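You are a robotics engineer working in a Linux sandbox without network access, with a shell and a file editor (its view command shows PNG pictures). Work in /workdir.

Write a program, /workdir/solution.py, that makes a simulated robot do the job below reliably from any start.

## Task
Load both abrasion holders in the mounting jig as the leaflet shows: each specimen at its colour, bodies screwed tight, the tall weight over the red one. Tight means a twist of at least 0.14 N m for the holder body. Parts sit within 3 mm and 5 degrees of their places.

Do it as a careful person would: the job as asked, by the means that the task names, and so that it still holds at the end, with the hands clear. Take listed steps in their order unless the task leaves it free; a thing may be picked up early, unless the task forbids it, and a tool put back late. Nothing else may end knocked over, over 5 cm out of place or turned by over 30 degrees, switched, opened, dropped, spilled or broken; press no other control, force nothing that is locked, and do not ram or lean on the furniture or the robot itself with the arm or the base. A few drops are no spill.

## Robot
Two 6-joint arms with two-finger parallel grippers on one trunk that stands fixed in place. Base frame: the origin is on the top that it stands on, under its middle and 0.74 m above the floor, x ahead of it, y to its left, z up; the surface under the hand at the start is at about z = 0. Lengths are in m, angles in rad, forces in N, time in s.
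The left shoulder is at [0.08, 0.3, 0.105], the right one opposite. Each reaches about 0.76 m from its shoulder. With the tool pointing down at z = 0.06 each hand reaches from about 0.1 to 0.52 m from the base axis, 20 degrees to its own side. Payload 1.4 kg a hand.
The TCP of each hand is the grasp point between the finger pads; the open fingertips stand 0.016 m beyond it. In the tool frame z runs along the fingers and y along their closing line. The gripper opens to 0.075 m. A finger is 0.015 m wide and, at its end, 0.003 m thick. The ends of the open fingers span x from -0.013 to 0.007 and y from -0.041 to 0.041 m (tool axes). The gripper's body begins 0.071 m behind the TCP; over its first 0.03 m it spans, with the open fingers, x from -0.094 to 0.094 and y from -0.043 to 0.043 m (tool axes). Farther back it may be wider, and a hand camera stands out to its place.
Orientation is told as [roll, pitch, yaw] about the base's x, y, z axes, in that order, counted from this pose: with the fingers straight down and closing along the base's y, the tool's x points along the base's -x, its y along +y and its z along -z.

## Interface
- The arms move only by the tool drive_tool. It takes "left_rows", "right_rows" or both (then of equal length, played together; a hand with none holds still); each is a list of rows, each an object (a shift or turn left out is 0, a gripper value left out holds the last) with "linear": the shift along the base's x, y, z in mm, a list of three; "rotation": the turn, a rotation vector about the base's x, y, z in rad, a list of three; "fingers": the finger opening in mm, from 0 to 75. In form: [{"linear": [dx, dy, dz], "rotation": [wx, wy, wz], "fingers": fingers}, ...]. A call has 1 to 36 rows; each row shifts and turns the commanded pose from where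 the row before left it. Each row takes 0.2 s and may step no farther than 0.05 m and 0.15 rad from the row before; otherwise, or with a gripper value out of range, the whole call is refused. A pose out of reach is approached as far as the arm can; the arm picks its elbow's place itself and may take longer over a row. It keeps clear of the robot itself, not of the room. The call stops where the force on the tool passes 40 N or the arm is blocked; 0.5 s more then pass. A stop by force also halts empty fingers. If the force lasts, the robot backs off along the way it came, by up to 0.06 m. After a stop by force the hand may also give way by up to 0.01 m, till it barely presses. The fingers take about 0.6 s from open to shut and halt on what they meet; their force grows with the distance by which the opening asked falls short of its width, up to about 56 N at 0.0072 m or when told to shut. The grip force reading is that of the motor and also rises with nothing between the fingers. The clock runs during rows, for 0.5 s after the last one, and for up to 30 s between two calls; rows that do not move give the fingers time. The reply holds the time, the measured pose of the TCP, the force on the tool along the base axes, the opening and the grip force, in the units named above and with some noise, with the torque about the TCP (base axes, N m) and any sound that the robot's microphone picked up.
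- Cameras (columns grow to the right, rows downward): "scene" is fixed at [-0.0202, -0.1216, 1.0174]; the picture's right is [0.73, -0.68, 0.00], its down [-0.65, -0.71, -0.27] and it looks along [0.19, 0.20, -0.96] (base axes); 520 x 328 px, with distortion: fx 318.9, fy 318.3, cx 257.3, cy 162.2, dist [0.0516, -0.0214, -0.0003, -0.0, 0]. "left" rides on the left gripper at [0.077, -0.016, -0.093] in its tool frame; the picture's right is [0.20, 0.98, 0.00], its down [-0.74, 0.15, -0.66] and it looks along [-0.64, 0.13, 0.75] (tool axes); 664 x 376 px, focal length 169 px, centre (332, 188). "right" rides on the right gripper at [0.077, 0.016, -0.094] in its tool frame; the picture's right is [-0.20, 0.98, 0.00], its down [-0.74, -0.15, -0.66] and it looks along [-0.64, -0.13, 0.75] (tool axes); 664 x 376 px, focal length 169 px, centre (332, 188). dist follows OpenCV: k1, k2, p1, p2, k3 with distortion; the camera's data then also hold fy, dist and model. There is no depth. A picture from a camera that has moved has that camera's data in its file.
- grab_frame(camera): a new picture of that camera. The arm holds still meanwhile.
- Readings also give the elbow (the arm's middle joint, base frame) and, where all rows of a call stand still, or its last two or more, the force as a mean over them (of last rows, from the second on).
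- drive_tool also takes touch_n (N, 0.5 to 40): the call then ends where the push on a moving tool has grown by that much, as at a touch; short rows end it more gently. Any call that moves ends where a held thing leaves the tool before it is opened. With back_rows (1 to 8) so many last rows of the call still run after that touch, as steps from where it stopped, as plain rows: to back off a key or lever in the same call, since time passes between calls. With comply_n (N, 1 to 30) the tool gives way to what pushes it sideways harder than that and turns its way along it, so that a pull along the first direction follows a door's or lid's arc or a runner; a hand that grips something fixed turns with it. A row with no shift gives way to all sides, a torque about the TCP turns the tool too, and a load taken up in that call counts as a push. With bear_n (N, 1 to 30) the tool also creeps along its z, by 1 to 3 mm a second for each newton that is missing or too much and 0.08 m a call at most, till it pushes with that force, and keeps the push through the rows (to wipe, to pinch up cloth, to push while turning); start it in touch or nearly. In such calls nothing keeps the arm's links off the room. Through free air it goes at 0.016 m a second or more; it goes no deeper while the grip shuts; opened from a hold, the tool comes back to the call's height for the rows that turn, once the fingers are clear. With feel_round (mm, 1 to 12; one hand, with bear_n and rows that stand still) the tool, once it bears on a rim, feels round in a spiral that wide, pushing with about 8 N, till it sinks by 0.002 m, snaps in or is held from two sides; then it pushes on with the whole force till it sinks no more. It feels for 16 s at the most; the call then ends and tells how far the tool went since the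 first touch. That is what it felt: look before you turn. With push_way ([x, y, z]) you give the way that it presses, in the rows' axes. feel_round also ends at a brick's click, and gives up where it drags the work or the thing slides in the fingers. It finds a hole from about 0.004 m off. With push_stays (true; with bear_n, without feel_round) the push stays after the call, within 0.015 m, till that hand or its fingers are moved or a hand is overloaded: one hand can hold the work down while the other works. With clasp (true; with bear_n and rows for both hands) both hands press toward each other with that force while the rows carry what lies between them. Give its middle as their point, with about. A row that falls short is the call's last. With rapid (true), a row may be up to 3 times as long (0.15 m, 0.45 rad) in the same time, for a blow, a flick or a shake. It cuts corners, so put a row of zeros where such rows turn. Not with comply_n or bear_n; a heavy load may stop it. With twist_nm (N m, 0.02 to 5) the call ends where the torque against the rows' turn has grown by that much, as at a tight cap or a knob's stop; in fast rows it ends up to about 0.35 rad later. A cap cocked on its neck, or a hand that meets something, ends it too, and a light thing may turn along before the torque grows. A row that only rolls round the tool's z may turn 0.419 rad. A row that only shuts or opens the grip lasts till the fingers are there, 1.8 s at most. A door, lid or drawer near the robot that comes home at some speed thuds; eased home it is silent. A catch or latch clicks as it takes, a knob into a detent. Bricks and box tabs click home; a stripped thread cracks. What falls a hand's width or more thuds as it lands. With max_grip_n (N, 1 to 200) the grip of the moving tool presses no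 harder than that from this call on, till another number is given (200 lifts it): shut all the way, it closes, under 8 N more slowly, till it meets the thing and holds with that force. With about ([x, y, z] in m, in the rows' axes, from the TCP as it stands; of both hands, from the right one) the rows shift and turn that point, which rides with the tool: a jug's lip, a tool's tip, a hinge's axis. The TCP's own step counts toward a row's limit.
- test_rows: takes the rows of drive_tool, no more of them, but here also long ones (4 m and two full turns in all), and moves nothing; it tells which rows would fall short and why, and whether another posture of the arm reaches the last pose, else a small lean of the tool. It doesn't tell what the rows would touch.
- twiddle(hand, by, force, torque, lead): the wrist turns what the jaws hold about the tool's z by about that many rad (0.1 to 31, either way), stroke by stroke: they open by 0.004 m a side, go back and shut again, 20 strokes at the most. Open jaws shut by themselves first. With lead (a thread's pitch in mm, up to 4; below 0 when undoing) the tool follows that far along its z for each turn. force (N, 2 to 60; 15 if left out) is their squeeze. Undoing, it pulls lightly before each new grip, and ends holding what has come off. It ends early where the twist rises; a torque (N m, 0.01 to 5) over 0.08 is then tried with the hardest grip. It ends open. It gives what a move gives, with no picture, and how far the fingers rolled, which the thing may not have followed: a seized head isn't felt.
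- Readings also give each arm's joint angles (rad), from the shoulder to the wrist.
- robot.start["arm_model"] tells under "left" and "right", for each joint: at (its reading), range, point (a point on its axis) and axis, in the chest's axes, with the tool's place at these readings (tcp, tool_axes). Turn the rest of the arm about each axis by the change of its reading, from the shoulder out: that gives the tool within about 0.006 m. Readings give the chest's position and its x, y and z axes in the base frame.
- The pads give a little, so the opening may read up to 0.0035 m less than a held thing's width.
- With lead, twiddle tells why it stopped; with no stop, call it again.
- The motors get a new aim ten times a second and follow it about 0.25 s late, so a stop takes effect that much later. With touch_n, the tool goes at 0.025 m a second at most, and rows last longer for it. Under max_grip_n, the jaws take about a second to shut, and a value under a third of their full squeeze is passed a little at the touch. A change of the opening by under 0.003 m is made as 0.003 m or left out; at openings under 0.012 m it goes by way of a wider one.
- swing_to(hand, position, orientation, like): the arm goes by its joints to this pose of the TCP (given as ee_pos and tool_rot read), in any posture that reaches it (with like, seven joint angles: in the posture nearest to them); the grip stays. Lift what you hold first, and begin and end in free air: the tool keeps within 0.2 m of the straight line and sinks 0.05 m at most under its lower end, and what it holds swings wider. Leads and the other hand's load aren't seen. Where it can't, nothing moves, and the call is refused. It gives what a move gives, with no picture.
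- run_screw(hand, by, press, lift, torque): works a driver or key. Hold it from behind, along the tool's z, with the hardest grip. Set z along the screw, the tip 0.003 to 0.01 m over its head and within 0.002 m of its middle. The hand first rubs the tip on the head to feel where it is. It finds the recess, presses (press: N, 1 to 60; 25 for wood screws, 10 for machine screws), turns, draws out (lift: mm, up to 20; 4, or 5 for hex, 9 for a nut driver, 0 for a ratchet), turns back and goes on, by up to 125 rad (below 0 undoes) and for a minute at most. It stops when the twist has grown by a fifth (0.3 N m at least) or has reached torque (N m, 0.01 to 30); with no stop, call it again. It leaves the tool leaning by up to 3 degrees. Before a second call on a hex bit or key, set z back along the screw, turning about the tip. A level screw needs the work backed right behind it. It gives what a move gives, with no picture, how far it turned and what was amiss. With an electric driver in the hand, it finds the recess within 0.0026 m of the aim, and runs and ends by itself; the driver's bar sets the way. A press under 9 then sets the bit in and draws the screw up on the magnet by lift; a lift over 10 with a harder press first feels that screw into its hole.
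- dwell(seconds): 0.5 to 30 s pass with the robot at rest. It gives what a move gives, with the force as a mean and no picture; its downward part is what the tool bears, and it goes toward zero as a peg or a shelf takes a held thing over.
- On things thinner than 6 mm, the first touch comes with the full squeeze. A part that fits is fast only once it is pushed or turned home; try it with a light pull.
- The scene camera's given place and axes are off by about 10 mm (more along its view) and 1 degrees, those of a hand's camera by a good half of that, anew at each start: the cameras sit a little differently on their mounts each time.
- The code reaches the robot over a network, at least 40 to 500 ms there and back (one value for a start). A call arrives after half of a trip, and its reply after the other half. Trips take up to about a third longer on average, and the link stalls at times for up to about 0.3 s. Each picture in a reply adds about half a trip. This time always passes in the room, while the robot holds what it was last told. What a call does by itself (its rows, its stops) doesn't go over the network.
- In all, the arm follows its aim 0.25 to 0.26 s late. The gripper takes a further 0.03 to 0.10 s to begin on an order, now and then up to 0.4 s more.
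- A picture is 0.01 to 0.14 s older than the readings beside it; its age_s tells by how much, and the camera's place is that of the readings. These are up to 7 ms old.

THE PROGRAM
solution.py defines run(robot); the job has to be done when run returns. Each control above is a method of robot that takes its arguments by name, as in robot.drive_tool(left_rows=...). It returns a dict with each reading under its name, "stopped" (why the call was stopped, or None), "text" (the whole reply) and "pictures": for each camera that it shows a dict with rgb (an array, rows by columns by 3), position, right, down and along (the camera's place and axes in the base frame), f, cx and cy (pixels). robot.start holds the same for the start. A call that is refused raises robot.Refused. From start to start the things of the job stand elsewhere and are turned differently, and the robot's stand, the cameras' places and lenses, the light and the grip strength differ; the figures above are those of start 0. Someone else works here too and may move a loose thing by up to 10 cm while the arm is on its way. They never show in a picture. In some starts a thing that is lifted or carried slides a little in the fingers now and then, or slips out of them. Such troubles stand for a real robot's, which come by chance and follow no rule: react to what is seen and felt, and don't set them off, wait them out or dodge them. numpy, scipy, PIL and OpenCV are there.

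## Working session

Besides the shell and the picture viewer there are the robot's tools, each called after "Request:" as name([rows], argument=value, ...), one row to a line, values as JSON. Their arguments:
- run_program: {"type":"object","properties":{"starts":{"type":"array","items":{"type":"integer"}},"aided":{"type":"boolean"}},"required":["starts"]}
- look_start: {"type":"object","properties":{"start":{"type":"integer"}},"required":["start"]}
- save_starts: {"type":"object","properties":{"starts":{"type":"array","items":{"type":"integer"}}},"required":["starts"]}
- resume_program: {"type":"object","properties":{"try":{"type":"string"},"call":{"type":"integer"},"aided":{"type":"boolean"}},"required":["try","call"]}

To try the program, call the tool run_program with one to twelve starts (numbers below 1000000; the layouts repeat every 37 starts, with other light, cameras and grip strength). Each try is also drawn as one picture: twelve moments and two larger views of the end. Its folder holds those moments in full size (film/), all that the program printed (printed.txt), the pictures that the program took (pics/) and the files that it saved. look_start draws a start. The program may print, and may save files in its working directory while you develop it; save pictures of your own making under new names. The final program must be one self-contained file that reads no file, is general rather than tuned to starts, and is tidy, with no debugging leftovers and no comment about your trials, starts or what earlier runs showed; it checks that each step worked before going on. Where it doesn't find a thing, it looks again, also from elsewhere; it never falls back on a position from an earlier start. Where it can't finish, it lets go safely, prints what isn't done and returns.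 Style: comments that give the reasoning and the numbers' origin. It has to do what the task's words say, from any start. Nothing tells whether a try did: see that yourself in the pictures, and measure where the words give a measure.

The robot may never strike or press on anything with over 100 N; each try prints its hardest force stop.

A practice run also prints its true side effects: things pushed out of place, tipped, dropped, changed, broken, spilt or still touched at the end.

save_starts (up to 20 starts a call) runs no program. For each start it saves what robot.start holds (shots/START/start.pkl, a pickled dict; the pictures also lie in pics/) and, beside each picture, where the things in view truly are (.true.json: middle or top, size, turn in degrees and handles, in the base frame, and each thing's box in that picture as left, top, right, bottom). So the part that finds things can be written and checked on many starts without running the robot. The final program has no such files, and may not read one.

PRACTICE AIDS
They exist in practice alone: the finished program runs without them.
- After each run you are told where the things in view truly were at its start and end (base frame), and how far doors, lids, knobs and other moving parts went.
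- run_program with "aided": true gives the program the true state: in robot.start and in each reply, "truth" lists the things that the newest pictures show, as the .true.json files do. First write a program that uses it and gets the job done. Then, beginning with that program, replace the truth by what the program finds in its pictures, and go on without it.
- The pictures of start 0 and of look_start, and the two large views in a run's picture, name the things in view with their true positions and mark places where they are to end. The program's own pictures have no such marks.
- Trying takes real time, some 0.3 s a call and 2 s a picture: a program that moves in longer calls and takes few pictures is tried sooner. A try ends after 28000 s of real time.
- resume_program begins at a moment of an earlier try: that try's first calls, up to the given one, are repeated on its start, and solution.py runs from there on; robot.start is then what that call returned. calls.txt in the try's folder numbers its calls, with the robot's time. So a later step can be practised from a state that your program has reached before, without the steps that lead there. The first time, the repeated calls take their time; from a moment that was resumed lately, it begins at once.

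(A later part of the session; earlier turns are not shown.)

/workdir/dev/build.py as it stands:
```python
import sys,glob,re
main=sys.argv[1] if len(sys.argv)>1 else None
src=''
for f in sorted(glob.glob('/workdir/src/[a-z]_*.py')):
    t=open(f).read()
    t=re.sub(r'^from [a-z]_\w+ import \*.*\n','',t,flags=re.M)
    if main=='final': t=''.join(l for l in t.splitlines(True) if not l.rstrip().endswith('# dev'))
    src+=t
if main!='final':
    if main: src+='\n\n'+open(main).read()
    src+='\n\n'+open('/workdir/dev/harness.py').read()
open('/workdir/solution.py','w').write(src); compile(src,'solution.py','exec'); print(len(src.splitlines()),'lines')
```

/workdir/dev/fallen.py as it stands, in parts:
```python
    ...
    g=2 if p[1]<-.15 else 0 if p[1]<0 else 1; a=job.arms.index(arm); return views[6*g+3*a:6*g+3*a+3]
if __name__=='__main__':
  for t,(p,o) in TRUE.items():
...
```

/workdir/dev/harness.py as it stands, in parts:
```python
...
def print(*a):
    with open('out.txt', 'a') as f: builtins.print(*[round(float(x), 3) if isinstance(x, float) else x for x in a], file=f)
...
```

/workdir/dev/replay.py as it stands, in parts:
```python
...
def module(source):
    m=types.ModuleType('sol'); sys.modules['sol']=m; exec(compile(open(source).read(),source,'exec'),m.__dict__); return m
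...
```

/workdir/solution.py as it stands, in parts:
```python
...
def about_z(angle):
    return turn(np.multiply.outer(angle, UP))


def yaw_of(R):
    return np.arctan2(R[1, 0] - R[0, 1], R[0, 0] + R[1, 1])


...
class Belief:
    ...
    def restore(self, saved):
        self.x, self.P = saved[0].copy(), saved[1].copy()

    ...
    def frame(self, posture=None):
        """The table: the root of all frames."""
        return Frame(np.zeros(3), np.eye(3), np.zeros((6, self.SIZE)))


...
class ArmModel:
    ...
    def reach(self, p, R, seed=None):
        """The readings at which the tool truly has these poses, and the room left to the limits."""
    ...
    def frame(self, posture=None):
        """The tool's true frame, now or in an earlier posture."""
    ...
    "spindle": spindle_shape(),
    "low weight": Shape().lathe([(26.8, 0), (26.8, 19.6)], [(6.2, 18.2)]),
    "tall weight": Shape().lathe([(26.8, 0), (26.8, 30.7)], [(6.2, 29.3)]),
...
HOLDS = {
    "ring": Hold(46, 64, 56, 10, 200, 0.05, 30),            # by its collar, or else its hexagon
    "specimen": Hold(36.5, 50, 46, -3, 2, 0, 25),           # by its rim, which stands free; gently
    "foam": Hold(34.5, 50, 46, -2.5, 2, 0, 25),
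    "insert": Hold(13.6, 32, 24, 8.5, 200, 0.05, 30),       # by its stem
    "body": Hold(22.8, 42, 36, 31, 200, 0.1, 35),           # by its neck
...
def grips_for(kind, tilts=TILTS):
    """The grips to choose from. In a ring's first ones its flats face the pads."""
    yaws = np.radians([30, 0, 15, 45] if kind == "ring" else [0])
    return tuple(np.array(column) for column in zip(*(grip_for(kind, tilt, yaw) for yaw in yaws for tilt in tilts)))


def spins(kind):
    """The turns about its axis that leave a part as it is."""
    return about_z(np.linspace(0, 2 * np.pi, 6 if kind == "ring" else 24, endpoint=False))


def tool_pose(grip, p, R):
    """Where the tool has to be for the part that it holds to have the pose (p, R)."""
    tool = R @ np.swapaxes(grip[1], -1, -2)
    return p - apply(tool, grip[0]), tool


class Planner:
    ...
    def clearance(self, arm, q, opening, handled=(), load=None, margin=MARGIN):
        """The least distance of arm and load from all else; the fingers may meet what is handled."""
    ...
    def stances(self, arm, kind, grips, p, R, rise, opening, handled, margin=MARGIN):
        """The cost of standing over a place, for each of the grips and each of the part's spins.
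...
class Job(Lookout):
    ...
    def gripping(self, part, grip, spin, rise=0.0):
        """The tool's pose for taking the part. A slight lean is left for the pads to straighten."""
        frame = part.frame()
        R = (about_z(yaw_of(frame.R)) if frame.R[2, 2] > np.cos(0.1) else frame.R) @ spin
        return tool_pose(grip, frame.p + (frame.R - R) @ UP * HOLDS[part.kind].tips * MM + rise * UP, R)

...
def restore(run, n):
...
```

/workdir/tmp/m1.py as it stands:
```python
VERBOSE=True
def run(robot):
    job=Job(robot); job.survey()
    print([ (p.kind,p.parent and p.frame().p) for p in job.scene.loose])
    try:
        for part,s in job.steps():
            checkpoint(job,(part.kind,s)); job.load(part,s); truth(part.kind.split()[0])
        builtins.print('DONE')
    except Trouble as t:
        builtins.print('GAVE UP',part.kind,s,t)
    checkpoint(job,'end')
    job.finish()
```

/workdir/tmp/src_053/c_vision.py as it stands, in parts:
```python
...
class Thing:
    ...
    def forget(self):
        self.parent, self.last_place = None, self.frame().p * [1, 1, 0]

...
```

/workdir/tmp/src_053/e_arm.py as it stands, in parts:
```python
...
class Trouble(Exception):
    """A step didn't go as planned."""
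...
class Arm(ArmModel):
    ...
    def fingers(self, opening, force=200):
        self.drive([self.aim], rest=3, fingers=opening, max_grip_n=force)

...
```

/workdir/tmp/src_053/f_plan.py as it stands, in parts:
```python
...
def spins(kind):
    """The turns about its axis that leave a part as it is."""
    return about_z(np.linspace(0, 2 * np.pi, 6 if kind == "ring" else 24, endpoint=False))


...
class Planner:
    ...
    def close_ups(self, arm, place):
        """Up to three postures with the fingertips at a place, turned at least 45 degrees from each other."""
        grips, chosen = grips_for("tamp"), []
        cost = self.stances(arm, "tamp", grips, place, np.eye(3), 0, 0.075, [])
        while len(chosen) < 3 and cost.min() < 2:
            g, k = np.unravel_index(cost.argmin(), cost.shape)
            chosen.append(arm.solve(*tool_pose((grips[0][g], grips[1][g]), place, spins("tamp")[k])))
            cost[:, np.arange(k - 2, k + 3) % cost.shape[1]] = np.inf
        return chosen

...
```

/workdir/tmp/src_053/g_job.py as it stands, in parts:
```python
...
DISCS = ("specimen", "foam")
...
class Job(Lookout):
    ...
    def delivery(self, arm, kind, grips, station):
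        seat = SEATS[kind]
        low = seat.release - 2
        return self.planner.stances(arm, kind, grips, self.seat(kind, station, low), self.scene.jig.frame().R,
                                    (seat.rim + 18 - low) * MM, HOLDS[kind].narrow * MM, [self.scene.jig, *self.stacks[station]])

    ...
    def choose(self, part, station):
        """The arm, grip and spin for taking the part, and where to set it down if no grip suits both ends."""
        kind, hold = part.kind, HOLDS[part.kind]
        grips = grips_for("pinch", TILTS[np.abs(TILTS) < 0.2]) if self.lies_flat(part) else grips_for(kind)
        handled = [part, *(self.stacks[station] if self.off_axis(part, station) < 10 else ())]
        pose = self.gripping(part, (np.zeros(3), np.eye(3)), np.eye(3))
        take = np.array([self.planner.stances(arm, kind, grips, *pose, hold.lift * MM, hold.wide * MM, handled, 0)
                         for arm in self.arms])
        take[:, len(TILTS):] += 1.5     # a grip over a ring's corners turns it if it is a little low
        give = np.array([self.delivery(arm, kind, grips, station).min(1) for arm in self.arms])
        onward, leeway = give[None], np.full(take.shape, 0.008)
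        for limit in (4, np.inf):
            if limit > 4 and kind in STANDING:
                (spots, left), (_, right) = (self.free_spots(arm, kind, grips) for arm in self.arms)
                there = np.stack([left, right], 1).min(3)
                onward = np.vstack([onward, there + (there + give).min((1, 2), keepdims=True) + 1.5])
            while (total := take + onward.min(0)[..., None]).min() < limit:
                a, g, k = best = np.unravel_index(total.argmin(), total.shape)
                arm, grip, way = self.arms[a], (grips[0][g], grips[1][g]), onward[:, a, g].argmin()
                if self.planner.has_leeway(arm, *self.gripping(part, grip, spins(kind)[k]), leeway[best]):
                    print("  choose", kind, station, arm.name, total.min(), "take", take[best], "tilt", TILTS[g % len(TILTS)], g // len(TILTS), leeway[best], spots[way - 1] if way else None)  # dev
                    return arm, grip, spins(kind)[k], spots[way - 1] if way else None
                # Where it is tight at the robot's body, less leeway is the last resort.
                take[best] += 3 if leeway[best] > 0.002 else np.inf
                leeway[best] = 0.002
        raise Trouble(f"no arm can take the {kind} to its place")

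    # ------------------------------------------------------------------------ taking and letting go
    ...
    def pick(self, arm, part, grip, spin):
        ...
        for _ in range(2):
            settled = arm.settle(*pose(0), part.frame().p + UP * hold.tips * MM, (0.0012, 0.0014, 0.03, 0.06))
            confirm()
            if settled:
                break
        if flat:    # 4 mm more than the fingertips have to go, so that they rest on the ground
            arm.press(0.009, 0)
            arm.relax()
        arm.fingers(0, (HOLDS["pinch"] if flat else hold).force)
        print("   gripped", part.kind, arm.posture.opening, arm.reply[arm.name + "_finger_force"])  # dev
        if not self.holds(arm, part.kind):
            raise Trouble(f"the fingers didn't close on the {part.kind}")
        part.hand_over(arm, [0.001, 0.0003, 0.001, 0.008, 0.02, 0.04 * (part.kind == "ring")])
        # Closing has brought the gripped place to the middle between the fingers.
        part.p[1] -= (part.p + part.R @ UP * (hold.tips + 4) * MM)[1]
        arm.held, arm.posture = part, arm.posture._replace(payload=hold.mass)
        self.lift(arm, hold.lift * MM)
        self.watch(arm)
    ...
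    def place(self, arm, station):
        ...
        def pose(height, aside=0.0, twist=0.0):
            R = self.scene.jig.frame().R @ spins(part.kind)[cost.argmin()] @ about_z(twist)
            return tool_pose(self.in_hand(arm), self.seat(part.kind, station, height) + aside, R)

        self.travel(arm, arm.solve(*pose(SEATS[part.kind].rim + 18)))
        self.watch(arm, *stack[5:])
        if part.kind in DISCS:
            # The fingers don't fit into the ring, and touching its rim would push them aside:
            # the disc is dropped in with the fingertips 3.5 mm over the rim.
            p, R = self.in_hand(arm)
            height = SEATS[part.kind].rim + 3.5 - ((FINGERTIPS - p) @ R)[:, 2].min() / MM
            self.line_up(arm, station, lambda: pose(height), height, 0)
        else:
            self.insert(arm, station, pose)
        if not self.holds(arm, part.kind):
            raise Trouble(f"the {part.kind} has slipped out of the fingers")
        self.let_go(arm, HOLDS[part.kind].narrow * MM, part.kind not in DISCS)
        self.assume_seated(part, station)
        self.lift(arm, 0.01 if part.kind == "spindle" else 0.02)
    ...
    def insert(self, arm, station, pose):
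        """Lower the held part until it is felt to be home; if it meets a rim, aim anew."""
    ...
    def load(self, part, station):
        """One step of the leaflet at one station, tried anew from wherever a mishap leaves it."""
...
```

```bash
cd /workdir && sed -n 708,735p runs/053_start51/calls.txt | tr '\n' ';'; python - <<'E'
import pickle
st,log=pickle.load(open('/workdir/runs/053_start51/log.pkl','rb'))
for n in range(711,722):
    name,k,r=log[n]
    if name=='test_rows': print(n+1,list(k),len(list(k.values())[0]),(r if isinstance(r,str) else r['text'])[:400])
E
```

```text
708 1001.2 s drive_tool;709 1002.8 s drive_tool;710 1004.4 s drive_tool;711 1004.5 s grab_frame;712 1007.8 s drive_tool;713 1009.5 s drive_tool;714 1011.5 s drive_tool;715 1012.3 s swing_to;716 1014.5 s test_rows;717 1015.0 s test_rows;718 1022.8 s drive_tool;719 1024.2 s drive_tool;720 1024.2 s grab_frame;721 1025.7 s drive_tool;722 1027.9 s drive_tool;723 1029.9 s drive_tool;724 1030.7 s swing_to;725 1031.4 s test_rows;726 1038.2 s drive_tool;727 1038.3 s grab_frame;728 1038.7 s test_rows;729 1041.4 s drive_tool;730 1041.5 s grab_frame;731 1042.0 s test_rows;732 1046.0 s drive_tool;733 1046.1 s grab_frame;734 1046.6 s test_rows;735 1050.2 s drive_tool;716 ['left_rows', 'right_rows'] 18 every row is in reach
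717 ['right_rows'] 12 every row is in reach
```

```bash
cd /workdir && cat dev/layouts.py | head -30; cat dev/replay.py | head -50; ls tmp/*.py
```

```text
"""Layouts from the truth files (jig from the scene picture's labels) -> tmp/layouts.pkl"""
import json,glob,pickle,numpy as np,cv2
out={}
for s in sorted(int(d.split('/')[-1]) for d in glob.glob('/workdir/shots/*')):
    things=[]
    for f in glob.glob('/workdir/shots/%d/pics/*.true.json'%s):
        for t in json.load(open(f))['things']:
            if not any(t['name']==u['name'] and t['centre']==u['centre'] for u in things): things.append(t)
    leaf=[t for t in things if t['name']=='leaflet']; board=[t for t in things if 'board' in t['name']]
    st=pickle.load(open('/workdir/shots/%d/start.pkl'%s,'rb')); P=st['pictures']['scene']
    im=P['rgb'].astype(float); L=np.log(im+10)
    def spots(m):
        n,_,stats,c=cv2.connectedComponentsWithStats(m.astype('u1'))
        K=np.array([[P['f'],0,P['cx']],[0,P.get('fy',P['f']),P['cy']],[0,0,1]])
        if n<2: return np.zeros((0,3))
        u=cv2.undistortPoints((c[1:]+.5)[:,None],K,np.array(P.get('dist',[0]*5),float))[:,0]
        ray=np.c_[u,np.ones(len(u))]@np.array([P['right'],P['down'],P['along']])
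        return np.array(P['position'])+ray*((0.012-P['position'][2])/ray[:,2:])
    red=spots((L[...,0]-L[...,1]>0.35)&(L[...,0]-L[...,2]>0.3)); blue=spots((L[...,2]-L[...,0]>0.35)&(L[...,2]-L[...,1]>0.12))
    best=None
    for r in red:
        for b in blue:
            d=r-b; yaw=np.arctan2(d[1],d[0]); c=(r+b)/2+np.array([[np.cos(yaw),-np.sin(yaw),0],[np.sin(yaw),np.cos(yaw),0],[0,0,1]])@[0.02,0.044,0]
            e=abs(np.linalg.norm(d)-0.11)+0.05*abs((np.degrees(yaw)-leaf[0]['yaw']+180)%360-180)/20+0.2*max(0,abs(np.linalg.norm(c[:2]-leaf[0]['centre'][:2])-0.29)-0.04) if leaf else 9
            if best is None or e<best[0]: best=e,c,np.degrees(yaw)
    out[s]=dict(things=things,jig=best and best[0]<0.035 and (best[1][:2],best[2]))
    print(s,len(things),best and (round(best[0],3),best[1][:2].round(3),round(best[2])),leaf and (leaf[0]['centre'][:2],leaf[0]['yaw']),board and board[0]['centre'][:2])
pickle.dump(out,open('/workdir/tmp/layouts.pkl','wb'))
"""replay(run, hook, source): run a logged try offline. hook(G, view, thing, good, n) is called after each locate."""
import sys,os,pickle,types,numpy as np,cv2
sys.path[:0]=['/workdir/tmp']; from mont import mont
np.set_printoptions(precision=3,suppress=True,linewidth=200)
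class End(BaseException): pass
def load(run):
    st,log=pickle.load(open('/workdir/runs/%s/log.pkl'%run,'rb')); return fat(st),log
def fat(r):
    r=dict(r)
    if r.get('pictures'): r['pictures']={c:{**P,'rgb':cv2.imdecode(P['rgb'],1)} for c,P in r['pictures'].items()}
    return r
def module(source):
    m=types.ModuleType('sol'); sys.modules['sol']=m; exec(compile(open(source).read(),source,'exec'),m.__dict__); return m
def replay(run,hook=None,source=None,prep=None,quiet=True):
    st,log=load(run); G=module(source or '/workdir/runs/%s/solution.py'%run); G.N=0
    class R:
        start=st
        class Refused(Exception): pass
        def __getattr__(s,name):
            def call(**k):
                if G.N>=len(log) or log[G.N][0]!=name: raise End('log ends at %d'%G.N)
                r=log[G.N][2]; G.N+=1
                if isinstance(r,str): raise R.Refused(r)
                G.LAST=r=fat(r); G.LOG.append((name,k,r)); return r
            return call
    if hook:
        old=G.Scene.locate
        def locate(s,view,thing,*a,**k):
            good=old(s,view,thing,*a,**k); G.SCENE=s; hook(G,view,thing,good,G.N); return good
        G.Scene.locate=locate
    G.checkpoint=lambda job,*a: setattr(G,'JOB',job); G.print=(lambda *a:None) if quiet else print
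    if prep: prep(G)
    G.LIVE=R()
    try: G._run(G.LIVE)
    except End as e: print(e)
    except Exception as e: print('ended with',repr(e))
    return G
def crop(v,things,others=(),half=40,k=5,gam=0.7,label='',draw=True):
    t=things[0]; c=v.camera(); f=t.frame(v.posture); mid=f.p+f.R@(t.shape.corners.max(0)+t.shape.corners.min(0))/2
    u=v.project((mid-c.p)@c.R).clip(0,v.size-1).astype(int)
    im=np.pad((255*(v.image.clip(0,255)/255)**gam).astype('u1'),((half,half),(half,half),(0,0)))[u[1]:u[1]+2*half,u[0]:u[0]+2*half]
    im=cv2.resize(im,None,fx=k,fy=k,interpolation=cv2.INTER_CUBIC)
    for t,col in zip(things if draw else [],[(255,0,255),(0,255,255),(255,255,0),(0,255,0)]*4):
        P,_=v.edges(t,t.frame(v.posture),c,others)
        for p in v.project(P)-u+half: cv2.circle(im,tuple(np.round(((p+.5)*k-.5)*16).astype(int)),20,col,-1,cv2.LINE_AA,4)
    im=np.ascontiguousarray(im[::-1,::-1]); cv2.putText(im,label,(3,14),0,0.45,(255,0,0),1,cv2.LINE_AA); return im
tmp/drops.py
tmp/f1.py
tmp/f2.py
tmp/f3.py
tmp/lay.py
tmp/m1.py
tmp/m2.py
tmp/m3.py
tmp/m4.py
tmp/m5.py
tmp/m_fric.py
tmp/mont.py
tmp/r.py
tmp/r1.py
tmp/r2.py
tmp/show.py
tmp/slip.py
tmp/t.py
tmp/t1.py
tmp/t2.py
tmp/t3.py
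tmp/t4.py
tmp/t5.py
```

View /workdir/runs/053_start51/film.png

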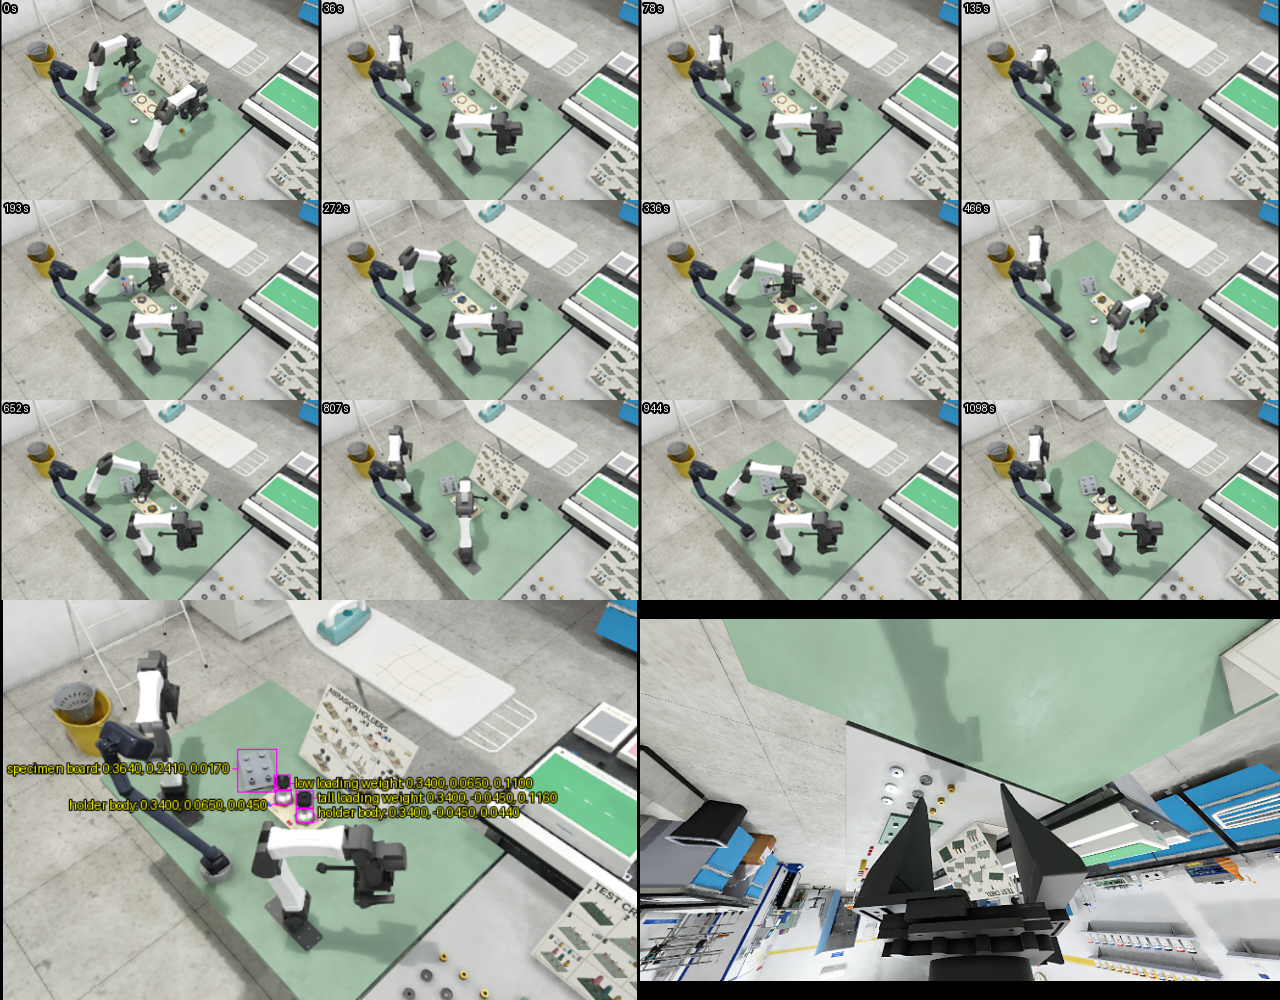

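```bash
cd /workdir && sed -i 's/with the fingertips 3.5 mm over the rim/with the fingertips 4.5 mm over the rim/; s/SEATS\[part.kind\].rim + 3.5/SEATS[part.kind].rim + 4.5/' src/g_job.py && cat tmp/lay.py; cat > tmp/t6.py <<'E'
import sys; sys.path.insert(0,'/workdir/dev'); from replay import *
os.system('python dev/build.py tmp/m1.py')
G=module('/workdir/solution.py'); G.print=print; job=G.restore('053_start51',711); S=job.scene
part=S.loose[7]; print(part.frame().p, S.leaflet.frame().p, np.degrees(G.yaw_of(S.leaflet.frame().R)))
arm=job.arms[1]; grips=G.grips_for('tall weight')
for p in (part.frame().p,np.array([.615,-.278,0])):
    at,tool=G.tool_pose((grips[0][:,None],grips[1][:,None]),p,G.spins('tall weight'))
    q,room=arm.reach(at+np.array([0,.3,.65,1])[:,None,None,None]*0.04*G.UP,tool); room=room.min(0)
    gap=job.planner.clearance(arm,q,0.072,[part]).min(0)
    print(np.where(room>0.05,(gap*1000).round(),-99).astype(int))
print(job.delivery(arm,'tall weight',grips,1).min(1),job.delivery(job.arms[0],'tall weight',grips,1).min(1))
E
python tmp/t6.py
```

```text
import json,os,numpy as np,cv2
from PIL import Image
col={'holder ring':(0,0,0),'holder body':(150,150,150),'holder insert':(220,160,0),'tall loading weight':(120,0,120),'low loading weight':(0,120,120),'holder spindle':(0,200,0),'foam disc':(230,230,100),'red specimen disc':(255,0,0),'blue specimen disc':(0,0,255)}
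M=np.full((900,1500,3),255,np.uint8)
def px(x,y): return int(750-y*1100),int(850-x*1100)
for x in np.arange(0,.8,.1): cv2.line(M,px(x,-.7),px(x,.7),(220,220,220))
for y in np.arange(-.7,.7,.1): cv2.line(M,px(0,y),px(.8,y),(220,220,220))
names=set()
for s in sorted(map(int,os.listdir('shots'))):
    f=f'shots/{s}/pics/000_scene.true.json'
    if not os.path.exists(f): continue
    T=json.load(open(f))['things']
    o=''
    for t in sorted(T,key=lambda t:t['name']):
        names.add((t['name'],tuple(t['size']),tuple(t['foot_top_z'])))
        c=t['centre']
        if t['name'] in col: cv2.circle(M,px(c[0],c[1]),6,col[t['name']],-1)
        else:
            r=cv2.boxPoints(((c[0],c[1]),(t['size'][0],t['size'][1]),t['yaw']))
            cv2.polylines(M,[np.array([px(*p) for p in r])],True,(200,200,255),1)
        if t['name'] in('leaflet','specimen board','holder ring') or t['name'] not in col: o+=f" {t['name'][-6:]}({c[0]:.2f},{c[1]:.2f},{t['yaw']:.0f})"
    print(s,len(T),o)
for n in sorted(names): print(n)
Image.fromarray(M).save('tmp/a.png')
2199 lines
[ 0.628 -0.276  0.   ] [ 0.623 -0.015  0.   ] -88.55968214335829
[[-99 -99 -99 -99 -99 -99 -99 -99 -82 -99 -99 -99 -99 -99 -99 -99 -99 -99 -99 -99 -99 -99 -99 -99]
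 [-99 -99 -99 -99 -99 -99 -99 -99 -99 -99 -99 -99 -99 -99 -99 -99 -99 -99 -99 -99 -99 -99 -99 -99]
 [-99 -99 -99 -99 -99 -99 -99 -99 -99 -99 -99 -99 -99 -99 -99 -99 -99 -99 -99 -99 -99 -99 -99 -99]
 [-99 -99 -99 -99 -99 -99 -99 -99 -99 -99 -99 -99 -99 -99 -99 -99 -99 -99 -99 -99 -99 -99 -99 -99]
 [-99 -99 -99 -99 -99 -99 -99 -99 -99 -99 -99 -99 -99 -99 -99 -99 -99 -99 -99 -99 -99 -99 -99 -99]
 [-99 -99 -99 -99 -99 -99 -99 -99 -99 -99 -99 -99 -99 -99 -99 -99 -99 -99 -99 -99 -99 -99 -99 -99]
 [-99 -99 -99 -99 -99 -99 -99 -99 -99 -99 -99 -99 -99 -99 -99 -99 -99 -99 -99 -99 -99 -99 -99 -99]
 [-99 -99 -99 -99 -99 -99 -99 -99 -99 -99 -99 -99 -99 -99 -99 -99 -99 -99 -99 -99 -99 -99 -99 -99]
 [-99 -99 -99 -99 -99 -99 -99 -99 -99 -99 -99 -99 -99 -99 -99 -99 -99 -99 -99 -99 -99 -99 -99 -99]
 [-21 -27 -99 -99 -99 -99 -99 -99 -99 -99 -99 -99 -99 -99 -99 -99 -99 -99 -99 -99 -99 -99 -99 -30]
 [-21 -24 -25 -23 -99 -99 -99 -99 -99 -99 -99 -99 -99 -99 -99 -99 -99 -99 -99 -99 -99 -45 -41 -33]
 [-21 -20 -19 -14  -6 -99 -99 -99 -99 -99 -99 -99 -99 -99 -99 -99 -99 -99 -99 -99 -99 -53 -47 -36]]
[[-99 -99 -99 -99 -99 -99 -99 -99 -74 -99 -99 -99 -99 -99 -99 -99   7 -99 -99 -99 -99 -99 -99 -99]
 [-99 -99 -99 -99 -99 -99 -99 -99 -74 -99 -99 -99 -99 -99 -99 -99   7 -99 -99 -99 -99 -99 -99 -99]
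 [-99 -99 -99 -99 -99 -99 -99 -99 -99 -99 -99 -99 -99 -99 -99 -99 -99 -99 -99 -99 -99 -99 -99 -99]
 [-99 -99 -99 -99 -99 -99 -99 -99 -99 -99 -99 -99 -99 -99 -99 -99 -99 -99 -99 -99 -99 -99 -99 -99]
 [-99 -99 -99 -99 -99 -99 -99 -99 -99 -99 -99 -99 -99 -99 -99 -99 -99 -99 -99 -99 -99 -99 -99 -99]
 [-99 -99 -99 -99 -99 -99 -99 -99 -99 -99 -99 -99 -99 -99 -99 -99 -99 -99 -99 -99 -99 -99 -99 -99]
 [-99 -99 -99 -99 -99 -99 -99 -99 -99 -99 -99 -99 -99 -99 -99 -99 -99 -99 -99 -99 -99 -99 -99 -99]
 [-99 -99 -99 -99 -99 -99 -99 -99 -99 -99 -99 -99 -99 -99 -99 -99 -99 -99 -99 -99 -99 -99 -99 -99]
 [-99 -99 -99 -99 -99 -99 -99 -99 -99 -99 -99 -99 -99 -99 -99 -99 -99 -99 -99 -99 -99 -99 -99 -99]
 [-19 -25 -30 -99 -99 -99 -99 -99 -99 -99 -99 -99 -99 -99 -99 -99 -99 -99 -99 -99 -99 -99 -34 -29]
 [-20 -22 -24 -22 -99 -99 -99 -99 -99 -99 -99 -99 -99 -99 -99 -99 -99 -99 -99 -99 -99 -44 -40 -32]
 [-19 -19 -17 -12  -4 -99 -99 -99 -99 -99 -99 -99 -99 -99 -99 -99 -99 -99 -99 -99 -52 -51 -43 -29]]
[1.324 1.096 0.939 1.107   inf   inf   inf 0.198 0.259 0.461 0.72  1.037] [1.466 1.944 2.132   inf   inf   inf   inf   inf 0.308 0.462 0.721 1.038]
```

```bash
cd /workdir; cat > tmp/t7.py <<'E'
import sys; sys.path.insert(0,'/workdir/dev'); from replay import *
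os.system('python dev/build.py tmp/m1.py')
G=module('/workdir/solution.py'); G.print=lambda *a:None; job=G.restore('053_start51',54); S=job.scene; B=job.belief
L=pickle.load(open('tmp/layouts.pkl','rb')); NAME={'ring':'holder ring','insert':'holder insert','body':'holder body','low weight':'low loading','tall weight':'tall loading'}
def setup(s):
    T=L[s]['things']; f=lambda n:[t for t in T if n in t['name']]
    put=lambda th,t,yaw=None:th.put(B,[*t['centre'][:2],0],G.about_z(np.radians(t['yaw'])),[0]*6)
    lf=f('leaflet')[0]; put(S.leaflet,lf)
    if f('board'): put(S.board,f('board')[0])
    j=L[s]['jig']; S.jig.put(B,[*j[0],0] if j else [0.33,lf['centre'][1],0],G.about_z(np.radians(j[1] if j else -90)),[0]*6)
    for kind,n in NAME.items():
        ts=f(n)
        for i,p in enumerate([p for p in S.loose if p.kind==kind]):
            if i<len(ts): put(p,ts[i])
            else: p.parent=None
def takes(part):
    hold=G.HOLDS[part.kind]; grips=G.grips_for(part.kind)
    pose=job.gripping(part,(np.zeros(3),np.eye(3)),np.eye(3))
    return np.array([job.planner.stances(arm,part.kind,grips,*pose,hold.lift*1e-3,hold.wide*1e-3,[part],0) for arm in job.arms])
if __name__=='__main__':
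  for s in sorted(L):
    if s>36: continue
    setup(s); o=[]
    for part in [*S.loose,*S.specimens,*S.foams,*S.spindles]:
        if not part.parent: continue
        c=takes(part); n=np.isfinite(c).sum()
        if n<12 or c.min()>1.5: o.append('%s(%.2f,%.2f) n=%d c=%.1f'%(part.kind,*part.frame().p[:2],n,c.min()))
    print(s,o,flush=True)
E
timeout 570 python tmp/t7.py
```

```text
2199 lines
0 []
1 ['low weight(0.46,0.15) n=64 c=1.6']
3 ['low weight(0.46,-0.00) n=79 c=1.7']
4 []
5 ['low weight(0.46,-0.11) n=88 c=1.5']
6 ['insert(0.32,-0.13) n=21 c=2.1']
7 []
8 ['low weight(0.47,0.01) n=95 c=1.6']
9 ['low weight(0.47,-0.01) n=78 c=1.8']
10 ['low weight(0.47,-0.17) n=26 c=1.6']
11 ['low weight(0.46,-0.04) n=128 c=1.5', 'foam(0.31,0.13) n=10 c=1.8']
12 []
13 []
14 ['low weight(0.46,-0.23) n=94 c=1.6', 'tall weight(0.61,-0.28) n=0 c=inf']
15 []
16 ['low weight(0.42,-0.39) n=45 c=1.8']
17 ['low weight(0.52,-0.51) n=44 c=1.6']
18 ['low weight(0.47,-0.24) n=117 c=1.5']
19 []
20 []Traceback (most recent call last):
  File "/workdir/tmp/t7.py", line 23, in <module>
    setup(s); o=[]
    ~~~~~^^^
  File "/workdir/tmp/t7.py", line 8, in setup
    lf=f('leaflet')[0]; put(S.leaflet,lf)
       ~~~~~~~~~~~~^^^
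IndexError: list index out of range
```

```bash
cd /workdir && sed -i 's/    if s>36: continue/    if s>36 or s<21 or not any("leaflet" in t["name"] for t in L[s]["things"]): continue/' tmp/t7.py && timeout 570 python tmp/t7.py; python - <<'E'
import pickle,numpy as np
L=pickle.load(open('/workdir/tmp/layouts.pkl','rb'))
for s in sorted(L):
    T=L[s]['things']
    print(s,len(T),[(t['name'][-11:],t['centre'][:2],round(min(np.hypot(t['centre'][0]-.06,t['centre'][1]-y) for y in (.3,-.3)),2)) for t in T if t['name']!='leaflet' and (min(np.hypot(t['centre'][0]-.06,t['centre'][1]-y) for y in (.3,-.3))>0.5 or min(np.hypot(t['centre'][0]-.06,t['centre'][1]-y) for y in (.3,-.3))<0.16)])
E
```

```text
2199 lines
22 []
23 ['foam(0.63,0.33) n=7 c=1.4', 'foam(0.58,0.30) n=8 c=1.6']
24 []
25 ['foam(0.63,0.38) n=3 c=1.4', 'foam(0.59,0.34) n=4 c=2.3']
26 ['low weight(0.47,-0.02) n=93 c=1.6']
27 []
28 ['low weight(0.48,-0.38) n=82 c=1.6']
29 []
30 []
31 []
32 ['low weight(0.46,-0.01) n=83 c=1.6']
33 []
34 ['low weight(0.41,-0.17) n=113 c=1.5']
35 []
36 []
0 15 [('holder ring', [0.145, 0.185], np.float64(0.14))]
1 16 []
3 16 [('ding weight', [0.464, -0.004], np.float64(0.5)), ('holder body', [0.577, -0.217], np.float64(0.52))]
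4 16 [('lder insert', [0.113, -0.18], np.float64(0.13)), ('ding weight', [0.2, -0.376], np.float64(0.16))]
5 16 []
6 16 [('holder ring', [0.066, 0.152], np.float64(0.15))]
7 16 []
8 16 [('ding weight', [0.465, 0.005], np.float64(0.5))]
9 15 [('ding weight', [0.471, -0.007], np.float64(0.5)), ('holder ring', [0.029, 0.165], np.float64(0.14))]
10 16 [('holder ring', [0.116, 0.17], np.float64(0.14))]
11 16 [('holder ring', [0.106, 0.17], np.float64(0.14)), ('lder insert', [0.621, -0.24], np.float64(0.56)), ('lder insert', [0.551, -0.093], np.float64(0.53)), ('ding weight', [0.58, -0.164], np.float64(0.54))]
12 16 []
13 16 [('ding weight', [0.563, -0.373], np.float64(0.51))]
14 16 [('ding weight', [0.615, -0.278], np.float64(0.56))]
15 16 []
16 16 [('holder ring', [0.165, 0.212], np.float64(0.14))]
17 16 [('ding weight', [0.524, -0.509], np.float64(0.51)), ('foam disc', [0.481, 0.011], np.float64(0.51))]
18 15 []
19 16 []
20 16 [('holder body', [0.193, -0.223], np.float64(0.15))]
21 15 []
22 16 []
23 14 [('ecimen disc', [0.589, 0.382], np.float64(0.54)), ('foam disc', [0.625, 0.334], np.float64(0.57)), ('holder ring', [0.55, 0.098], np.float64(0.53)), ('foam disc', [0.577, 0.298], np.float64(0.52))]
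24 16 []
25 16 [('ecimen disc', [0.595, 0.426], np.float64(0.55)), ('foam disc', [0.633, 0.38], np.float64(0.58)), ('foam disc', [0.587, 0.342], np.float64(0.53)), ('cimen board', [0.568, 0.365], np.float64(0.51))]
26 16 [('holder ring', [0.21, 0.349], np.float64(0.16))]
27 16 []
28 16 [('der spindle', [0.478, -0.005], np.float64(0.51)), ('holder body', [0.536, -0.564], np.float64(0.54))]
29 16 []
30 16 [('holder body', [0.596, -0.264], np.float64(0.54))]
31 16 [('holder ring', [0.135, 0.188], np.float64(0.13))]
32 16 []
33 16 []
34 16 []
35 16 []
36 16 []
```

```bash
cd /workdir && cat > tmp/t8.py <<'E'
import sys; sys.path.insert(0,'/workdir/tmp'); from t7 import *
def show(s,pick,a):
    setup(s); part=pick(); arm=job.arms[a]; hold=G.HOLDS[part.kind]
    tilts=np.arange(-6,9)*.12; grips=G.grips_for(part.kind,tilts); ks=np.arange(0,360,7.5)
    at,tool=G.tool_pose((grips[0][:,None],grips[1][:,None]),part.frame().p,G.about_z(np.radians(ks)))
    q,room=arm.reach(at+np.array([0,.3,.65,1])[:,None,None,None]*hold.lift*1e-3*G.UP,tool); r0=room[0]; room=room.min(0)
    gap=job.planner.clearance(arm,q,hold.wide*1e-3,[part],margin=0).min(0)
    print(s,part.kind,part.frame().p)
    for i,t in enumerate(tilts): print('%5.2f'%t,' '.join('%d:%d/%d'%(k,gap[i,j]*1000,room[i,j]*100) for j,k in enumerate(ks) if room[i,j]>0 and gap[i,j]>-0.014))
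show(14,lambda:S.loose[7],1)
for s in (23,25):
    for i in (0,1): show(s,lambda:S.foams[i],0)
E
python tmp/t8.py
```

```text
2199 lines
14 tall weight [ 0.615 -0.278  0.   ]
-0.72 240:2/6 247:2/23
-0.60 240:6/6 247:6/22
-0.48 240:7/5 247:7/15
-0.36 240:-2/3
-0.24 
-0.12 
 0.00 
 0.12 
 0.24 
 0.36 
 0.48 
 0.60 
 0.72 37:-13/92 45:-10/80 52:-6/65 60:-2/44
 0.84 22:-12/120 30:-8/109 37:-5/99 45:0/90 52:4/82 60:5/62 67:5/32
 0.96 15:-10/124 22:-10/115 30:-10/103 37:-10/91 45:-10/81 52:-10/71 60:-10/64 67:-10/47
23 foam [0.625 0.333 0.02 ]
-0.72 120:0/16 247:-9/30
-0.60 120:0/15 247:-5/19
-0.48 
-0.36 
-0.24 
-0.12 
 0.00 
 0.12 
 0.24 
 0.36 
 0.48 15:-7/49 337:8/35 345:4/44 352:-9/49
 0.60 15:-8/82 22:-12/78 37:-10/63 45:-2/50 52:7/28 315:8/33 322:8/52 330:8/64 337:8/73 345:1/79 352:-10/83
 0.72 15:-6/108 22:-8/104 45:-9/76 52:0/59 60:8/35 307:8/40 315:8/62 322:8/78 330:8/89 337:8/98 345:4/105 352:-6/109
 0.84 15:-10/131 22:-8/119 45:-11/89 52:-2/81 60:8/58 300:8/25 307:8/62 315:8/83 322:8/98 330:7/107 337:6/117 345:6/128 352:-7/133
 0.96 15:-13/128 22:-10/115 45:-11/80 52:-2/71 60:-2/63 67:-2/42 300:-2/48 307:-2/72 315:-2/79 322:-2/89 330:-2/100 337:-2/112 345:-10/124 352:-10/133
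23 foam [0.577 0.298 0.02 ]
-0.72 105:-8/20 112:-8/29 120:-2/11 232:-13/7 240:-10/25 255:-11/18
-0.60 105:0/17 112:0/26 120:0/10 240:-12/24 247:-13/39
-0.48 105:3/13 112:3/24 120:0/8 240:-12/22 247:-13/32
-0.36 105:7/7 112:6/21 120:1/6 232:-10/5 240:-8/20 247:-12/24
-0.24 112:7/15 120:1/4 240:-10/17 247:-13/14
-0.12 112:7/1 120:0/1 232:-7/0 240:-7/11 247:-10/0
 0.00 
 0.12 
 0.24 
 0.36 0:-6/49 7:-2/48 15:3/46 22:-2/43 30:-2/39 37:-2/34 45:-2/27 52:0/18 60:2/3 300:4/5 307:4/19 315:1/28 322:-1/35 330:-3/40 337:-5/44 345:-6/47 352:-6/48
 0.48 0:-12/76 7:-5/75 15:-5/73 22:-5/69 30:-4/64 37:-2/58 45:-5/49 52:-5/40 60:-5/28 67:-6/11 292:4/13 300:2/29 307:1/41 315:2/50 322:2/58 330:-3/65 337:-6/70 345:-12/73
 0.60 7:-10/99 15:-12/96 30:-11/86 37:-10/78 45:-13/68 60:-10/42 67:-12/24 285:6/0 292:7/26 300:0/43 307:-5/57 315:-7/69 322:-4/79 330:-1/86 337:-4/92 345:-10/96
 0.72 7:-10/121 37:-13/97 60:-12/54 67:-11/34 285:8/10 292:6/36 300:1/56 307:-7/73 330:-6/107 337:-5/114 345:-7/119 352:-12/122
 0.84 37:-11/93 60:-8/66 67:-12/42 75:-13/11 285:8/14 292:6/45 300:0/68 307:-7/85 352:-13/122
 0.96 30:-11/96 37:-8/84 45:-11/74 52:-11/66 60:-8/59 67:-13/50 285:-2/17 292:-2/52 300:-2/67 307:-7/74 315:-12/82
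25 foam [0.634 0.379 0.02 ]
-0.72 127:3/8 247:-11/19
-0.60 127:5/8 247:-10/19
-0.48 
-0.36 
-0.24 
-0.12 
 0.00 
 0.12 
 0.24 
 0.36 
 0.48 
 0.60 15:-11/78 22:-10/75 45:-5/48 330:8/46 337:8/60 345:6/69 352:-4/74
 0.72 15:-11/106 22:-3/103 30:-13/97 45:-13/78 52:-4/63 60:8/38 315:8/33 322:8/62 330:8/77 337:8/89 345:7/97 352:-2/103
 0.84 15:-12/131 22:-5/126 30:-13/115 52:-4/86 60:5/66 315:8/64 322:8/86 330:8/101 337:6/111 345:6/122 352:0/128
 0.96 22:-10/123 30:-11/110 52:-5/76 60:-2/68 67:-2/58 307:-2/55 315:-2/75 322:-2/83 330:-2/93 337:-2/105 345:-7/117 352:-10/130
25 foam [0.587 0.342 0.02 ]
-0.72 112:-8/25 120:-7/21 127:-3/3 240:-10/12 255:-13/30
-0.60 112:0/20 120:0/20 127:-4/3 247:-12/29
-0.48 112:3/13 120:2/18 127:-3/2 240:-13/12 247:-12/27
-0.36 112:7/2 120:3/15 127:0/0 240:-7/10 247:-12/25
-0.24 120:5/11 240:-12/8 247:-11/13
-0.12 240:-7/5
 0.00 
 0.12 
 0.24 
 0.36 0:-6/41 7:-2/41 15:2/40 22:0/38 30:-2/34 37:-2/28 45:-2/19 322:-1/17 330:-1/27 337:-5/33 345:-5/37 352:-6/40
 0.48 0:-13/71 7:-6/71 15:-5/70 22:-5/67 30:-5/63 37:-2/57 45:-4/49 52:-5/40 60:-5/27 307:1/24 315:1/38 322:2/48 330:0/56 337:-5/62 345:-10/67
 0.60 7:-12/96 15:-10/95 30:-13/86 37:-10/80 45:-11/71 60:-12/46 67:-10/29 300:2/25 307:-3/43 315:-7/57 322:-5/69 330:0/78 337:-3/85 345:-7/91 352:-12/94
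 0.72 7:-11/120 15:-12/118 37:-13/101 67:-10/42 292:8/8 300:4/38 307:-3/58 315:-12/75 330:-10/99 337:-3/107 345:-6/114 352:-10/118
 0.84 15:-13/129 37:-11/99 60:-11/75 67:-9/54 75:-13/25 292:8/19 300:2/49 307:-3/73 315:-13/88 337:-13/115 352:-11/129
 0.96 37:-13/91 45:-13/81 52:-11/71 60:-11/63 67:-10/58 292:-2/25 300:-2/60 307:-3/70 315:-8/77
```

```bash
cd /workdir && python - <<'E'
def rep(a,b):
    global t
    assert t.count(a)==1,(t.count(a),a); t=t.replace(a,b)
f='src/f_plan.py'; t=open(f).read()
rep('6 if kind == "ring" else 24','6 if kind == "ring" else 48')
rep("np.arange(k - 2, k + 3)","np.arange(k - 5, k + 6)")
open(f,'w').write(t)
f='src/g_job.py'; t=open(f).read()
rep('''        raise Trouble(f"no arm can take the {kind} to its place")
''','''        if part in self.scene.loose:
            part.forget()       # seen from afar, its place may be 15 mm off, so it is looked at anew
        raise Trouble(f"no arm can take the {kind} to its place")
''')
open(f,'w').write(t)
E
grep -n "24" src/*.py | grep -v "0.24\|0.024\|240" | head; python - <<'E'
import pickle,re
st,log=pickle.load(open('/workdir/runs/053_start51/log.pkl','rb'))
T=[float(l.split()[1]) for l in open('/workdir/runs/053_start51/calls.txt') if l[0].isdigit()]
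for n,(name,k,r) in enumerate(log):
    if name=='drive_tool' and 'max_grip_n' in k:
        s='left' if 'left_rows' in k else 'right'
        if k[s+'_rows'][0].get('fingers')==0: print(n+1,k['max_grip_n'],round(T[n]-T[n-1],1),r[s+'_gripper_width'],r[s+'_finger_force'],end=' | ')
E
```

```text
src/b_shapes.py:139:        board.outline(rectangle(180, 120, z), (16, 24))
src/d_scene.py:210:        return (grid[peaks] * [1, 1, 0])[np.argsort(-score[peaks])][:24]
src/e_arm.py:207:        hand += [(-44, 0, -130, 42), (-44, 0, -170, 48), (40, 0, -108, 22), (*(self.mount[0] / MM + [5, 0, -8]), 24)]
src/f_plan.py:14:    "insert": Hold(13.6, 32, 24, 8.5, 200, 0.05, 30),       # by its stem
src/g_job.py:525:        yaws = np.arange(0, 4 * np.pi, np.pi / 24)
70 200 0.9 0.0465 0.3 | 86 200 1.9 0.0437 58.0 | 123 200 2.0 0.0439 57.7 | 153 2 2.4 0.037 2.0 | 169 20 4.1 0.0 28.4 | 186 2 2.3 0.0372 3.2 | 203 20 4.0 0.0 28.5 | 221 2 2.5 0.0348 1.6 | 238 20 3.9 0.0 42.5 | 255 2 2.8 0.0347 2.0 | 280 20 4.3 0.0 29.0 | 300 200 1.9 0.0137 58.3 | 333 200 1.8 0.0139 58.0 | 362 200 1.8 0.0223 57.9 | 394 40 1.8 0.054 34.5 | 412 40 2.0 0.0544 34.8 | 429 40 1.8 0.0544 34.5 | 447 40 2.0 0.0539 34.6 | 489 200 1.8 0.0231 57.8 | 528 40 1.9 0.0537 34.3 | 545 40 2.0 0.0544 34.5 | 566 40 2.0 0.0544 34.9 | 583 40 2.0 0.0537 35.0 | 618 200 1.7 0.0168 58.2 | 649 200 2.0 0.0166 58.0 | 689 200 1.8 0.0536 58.2 | 749 200 1.8 0.0517 57.9 | 
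```

```bash
cd /workdir && python - <<'E'
def rep(a,b):
    global t
    assert t.count(a)==1,(t.count(a),a); t=t.replace(a,b)
f='src/g_job.py'; t=open(f).read()
rep('''        arm.fingers(0, (HOLDS["pinch"] if flat else hold).force)
''','''        if part.kind not in DISCS:
            arm.fingers(0, 7)       # under 8 N the jaws shut slowly, so they don't strike the part
        arm.fingers(0, (HOLDS["pinch"] if flat else hold).force)
''')
open(f,'w').write(t)
E
python dev/build.py tmp/m1.py
```

```text
2203 lines
```

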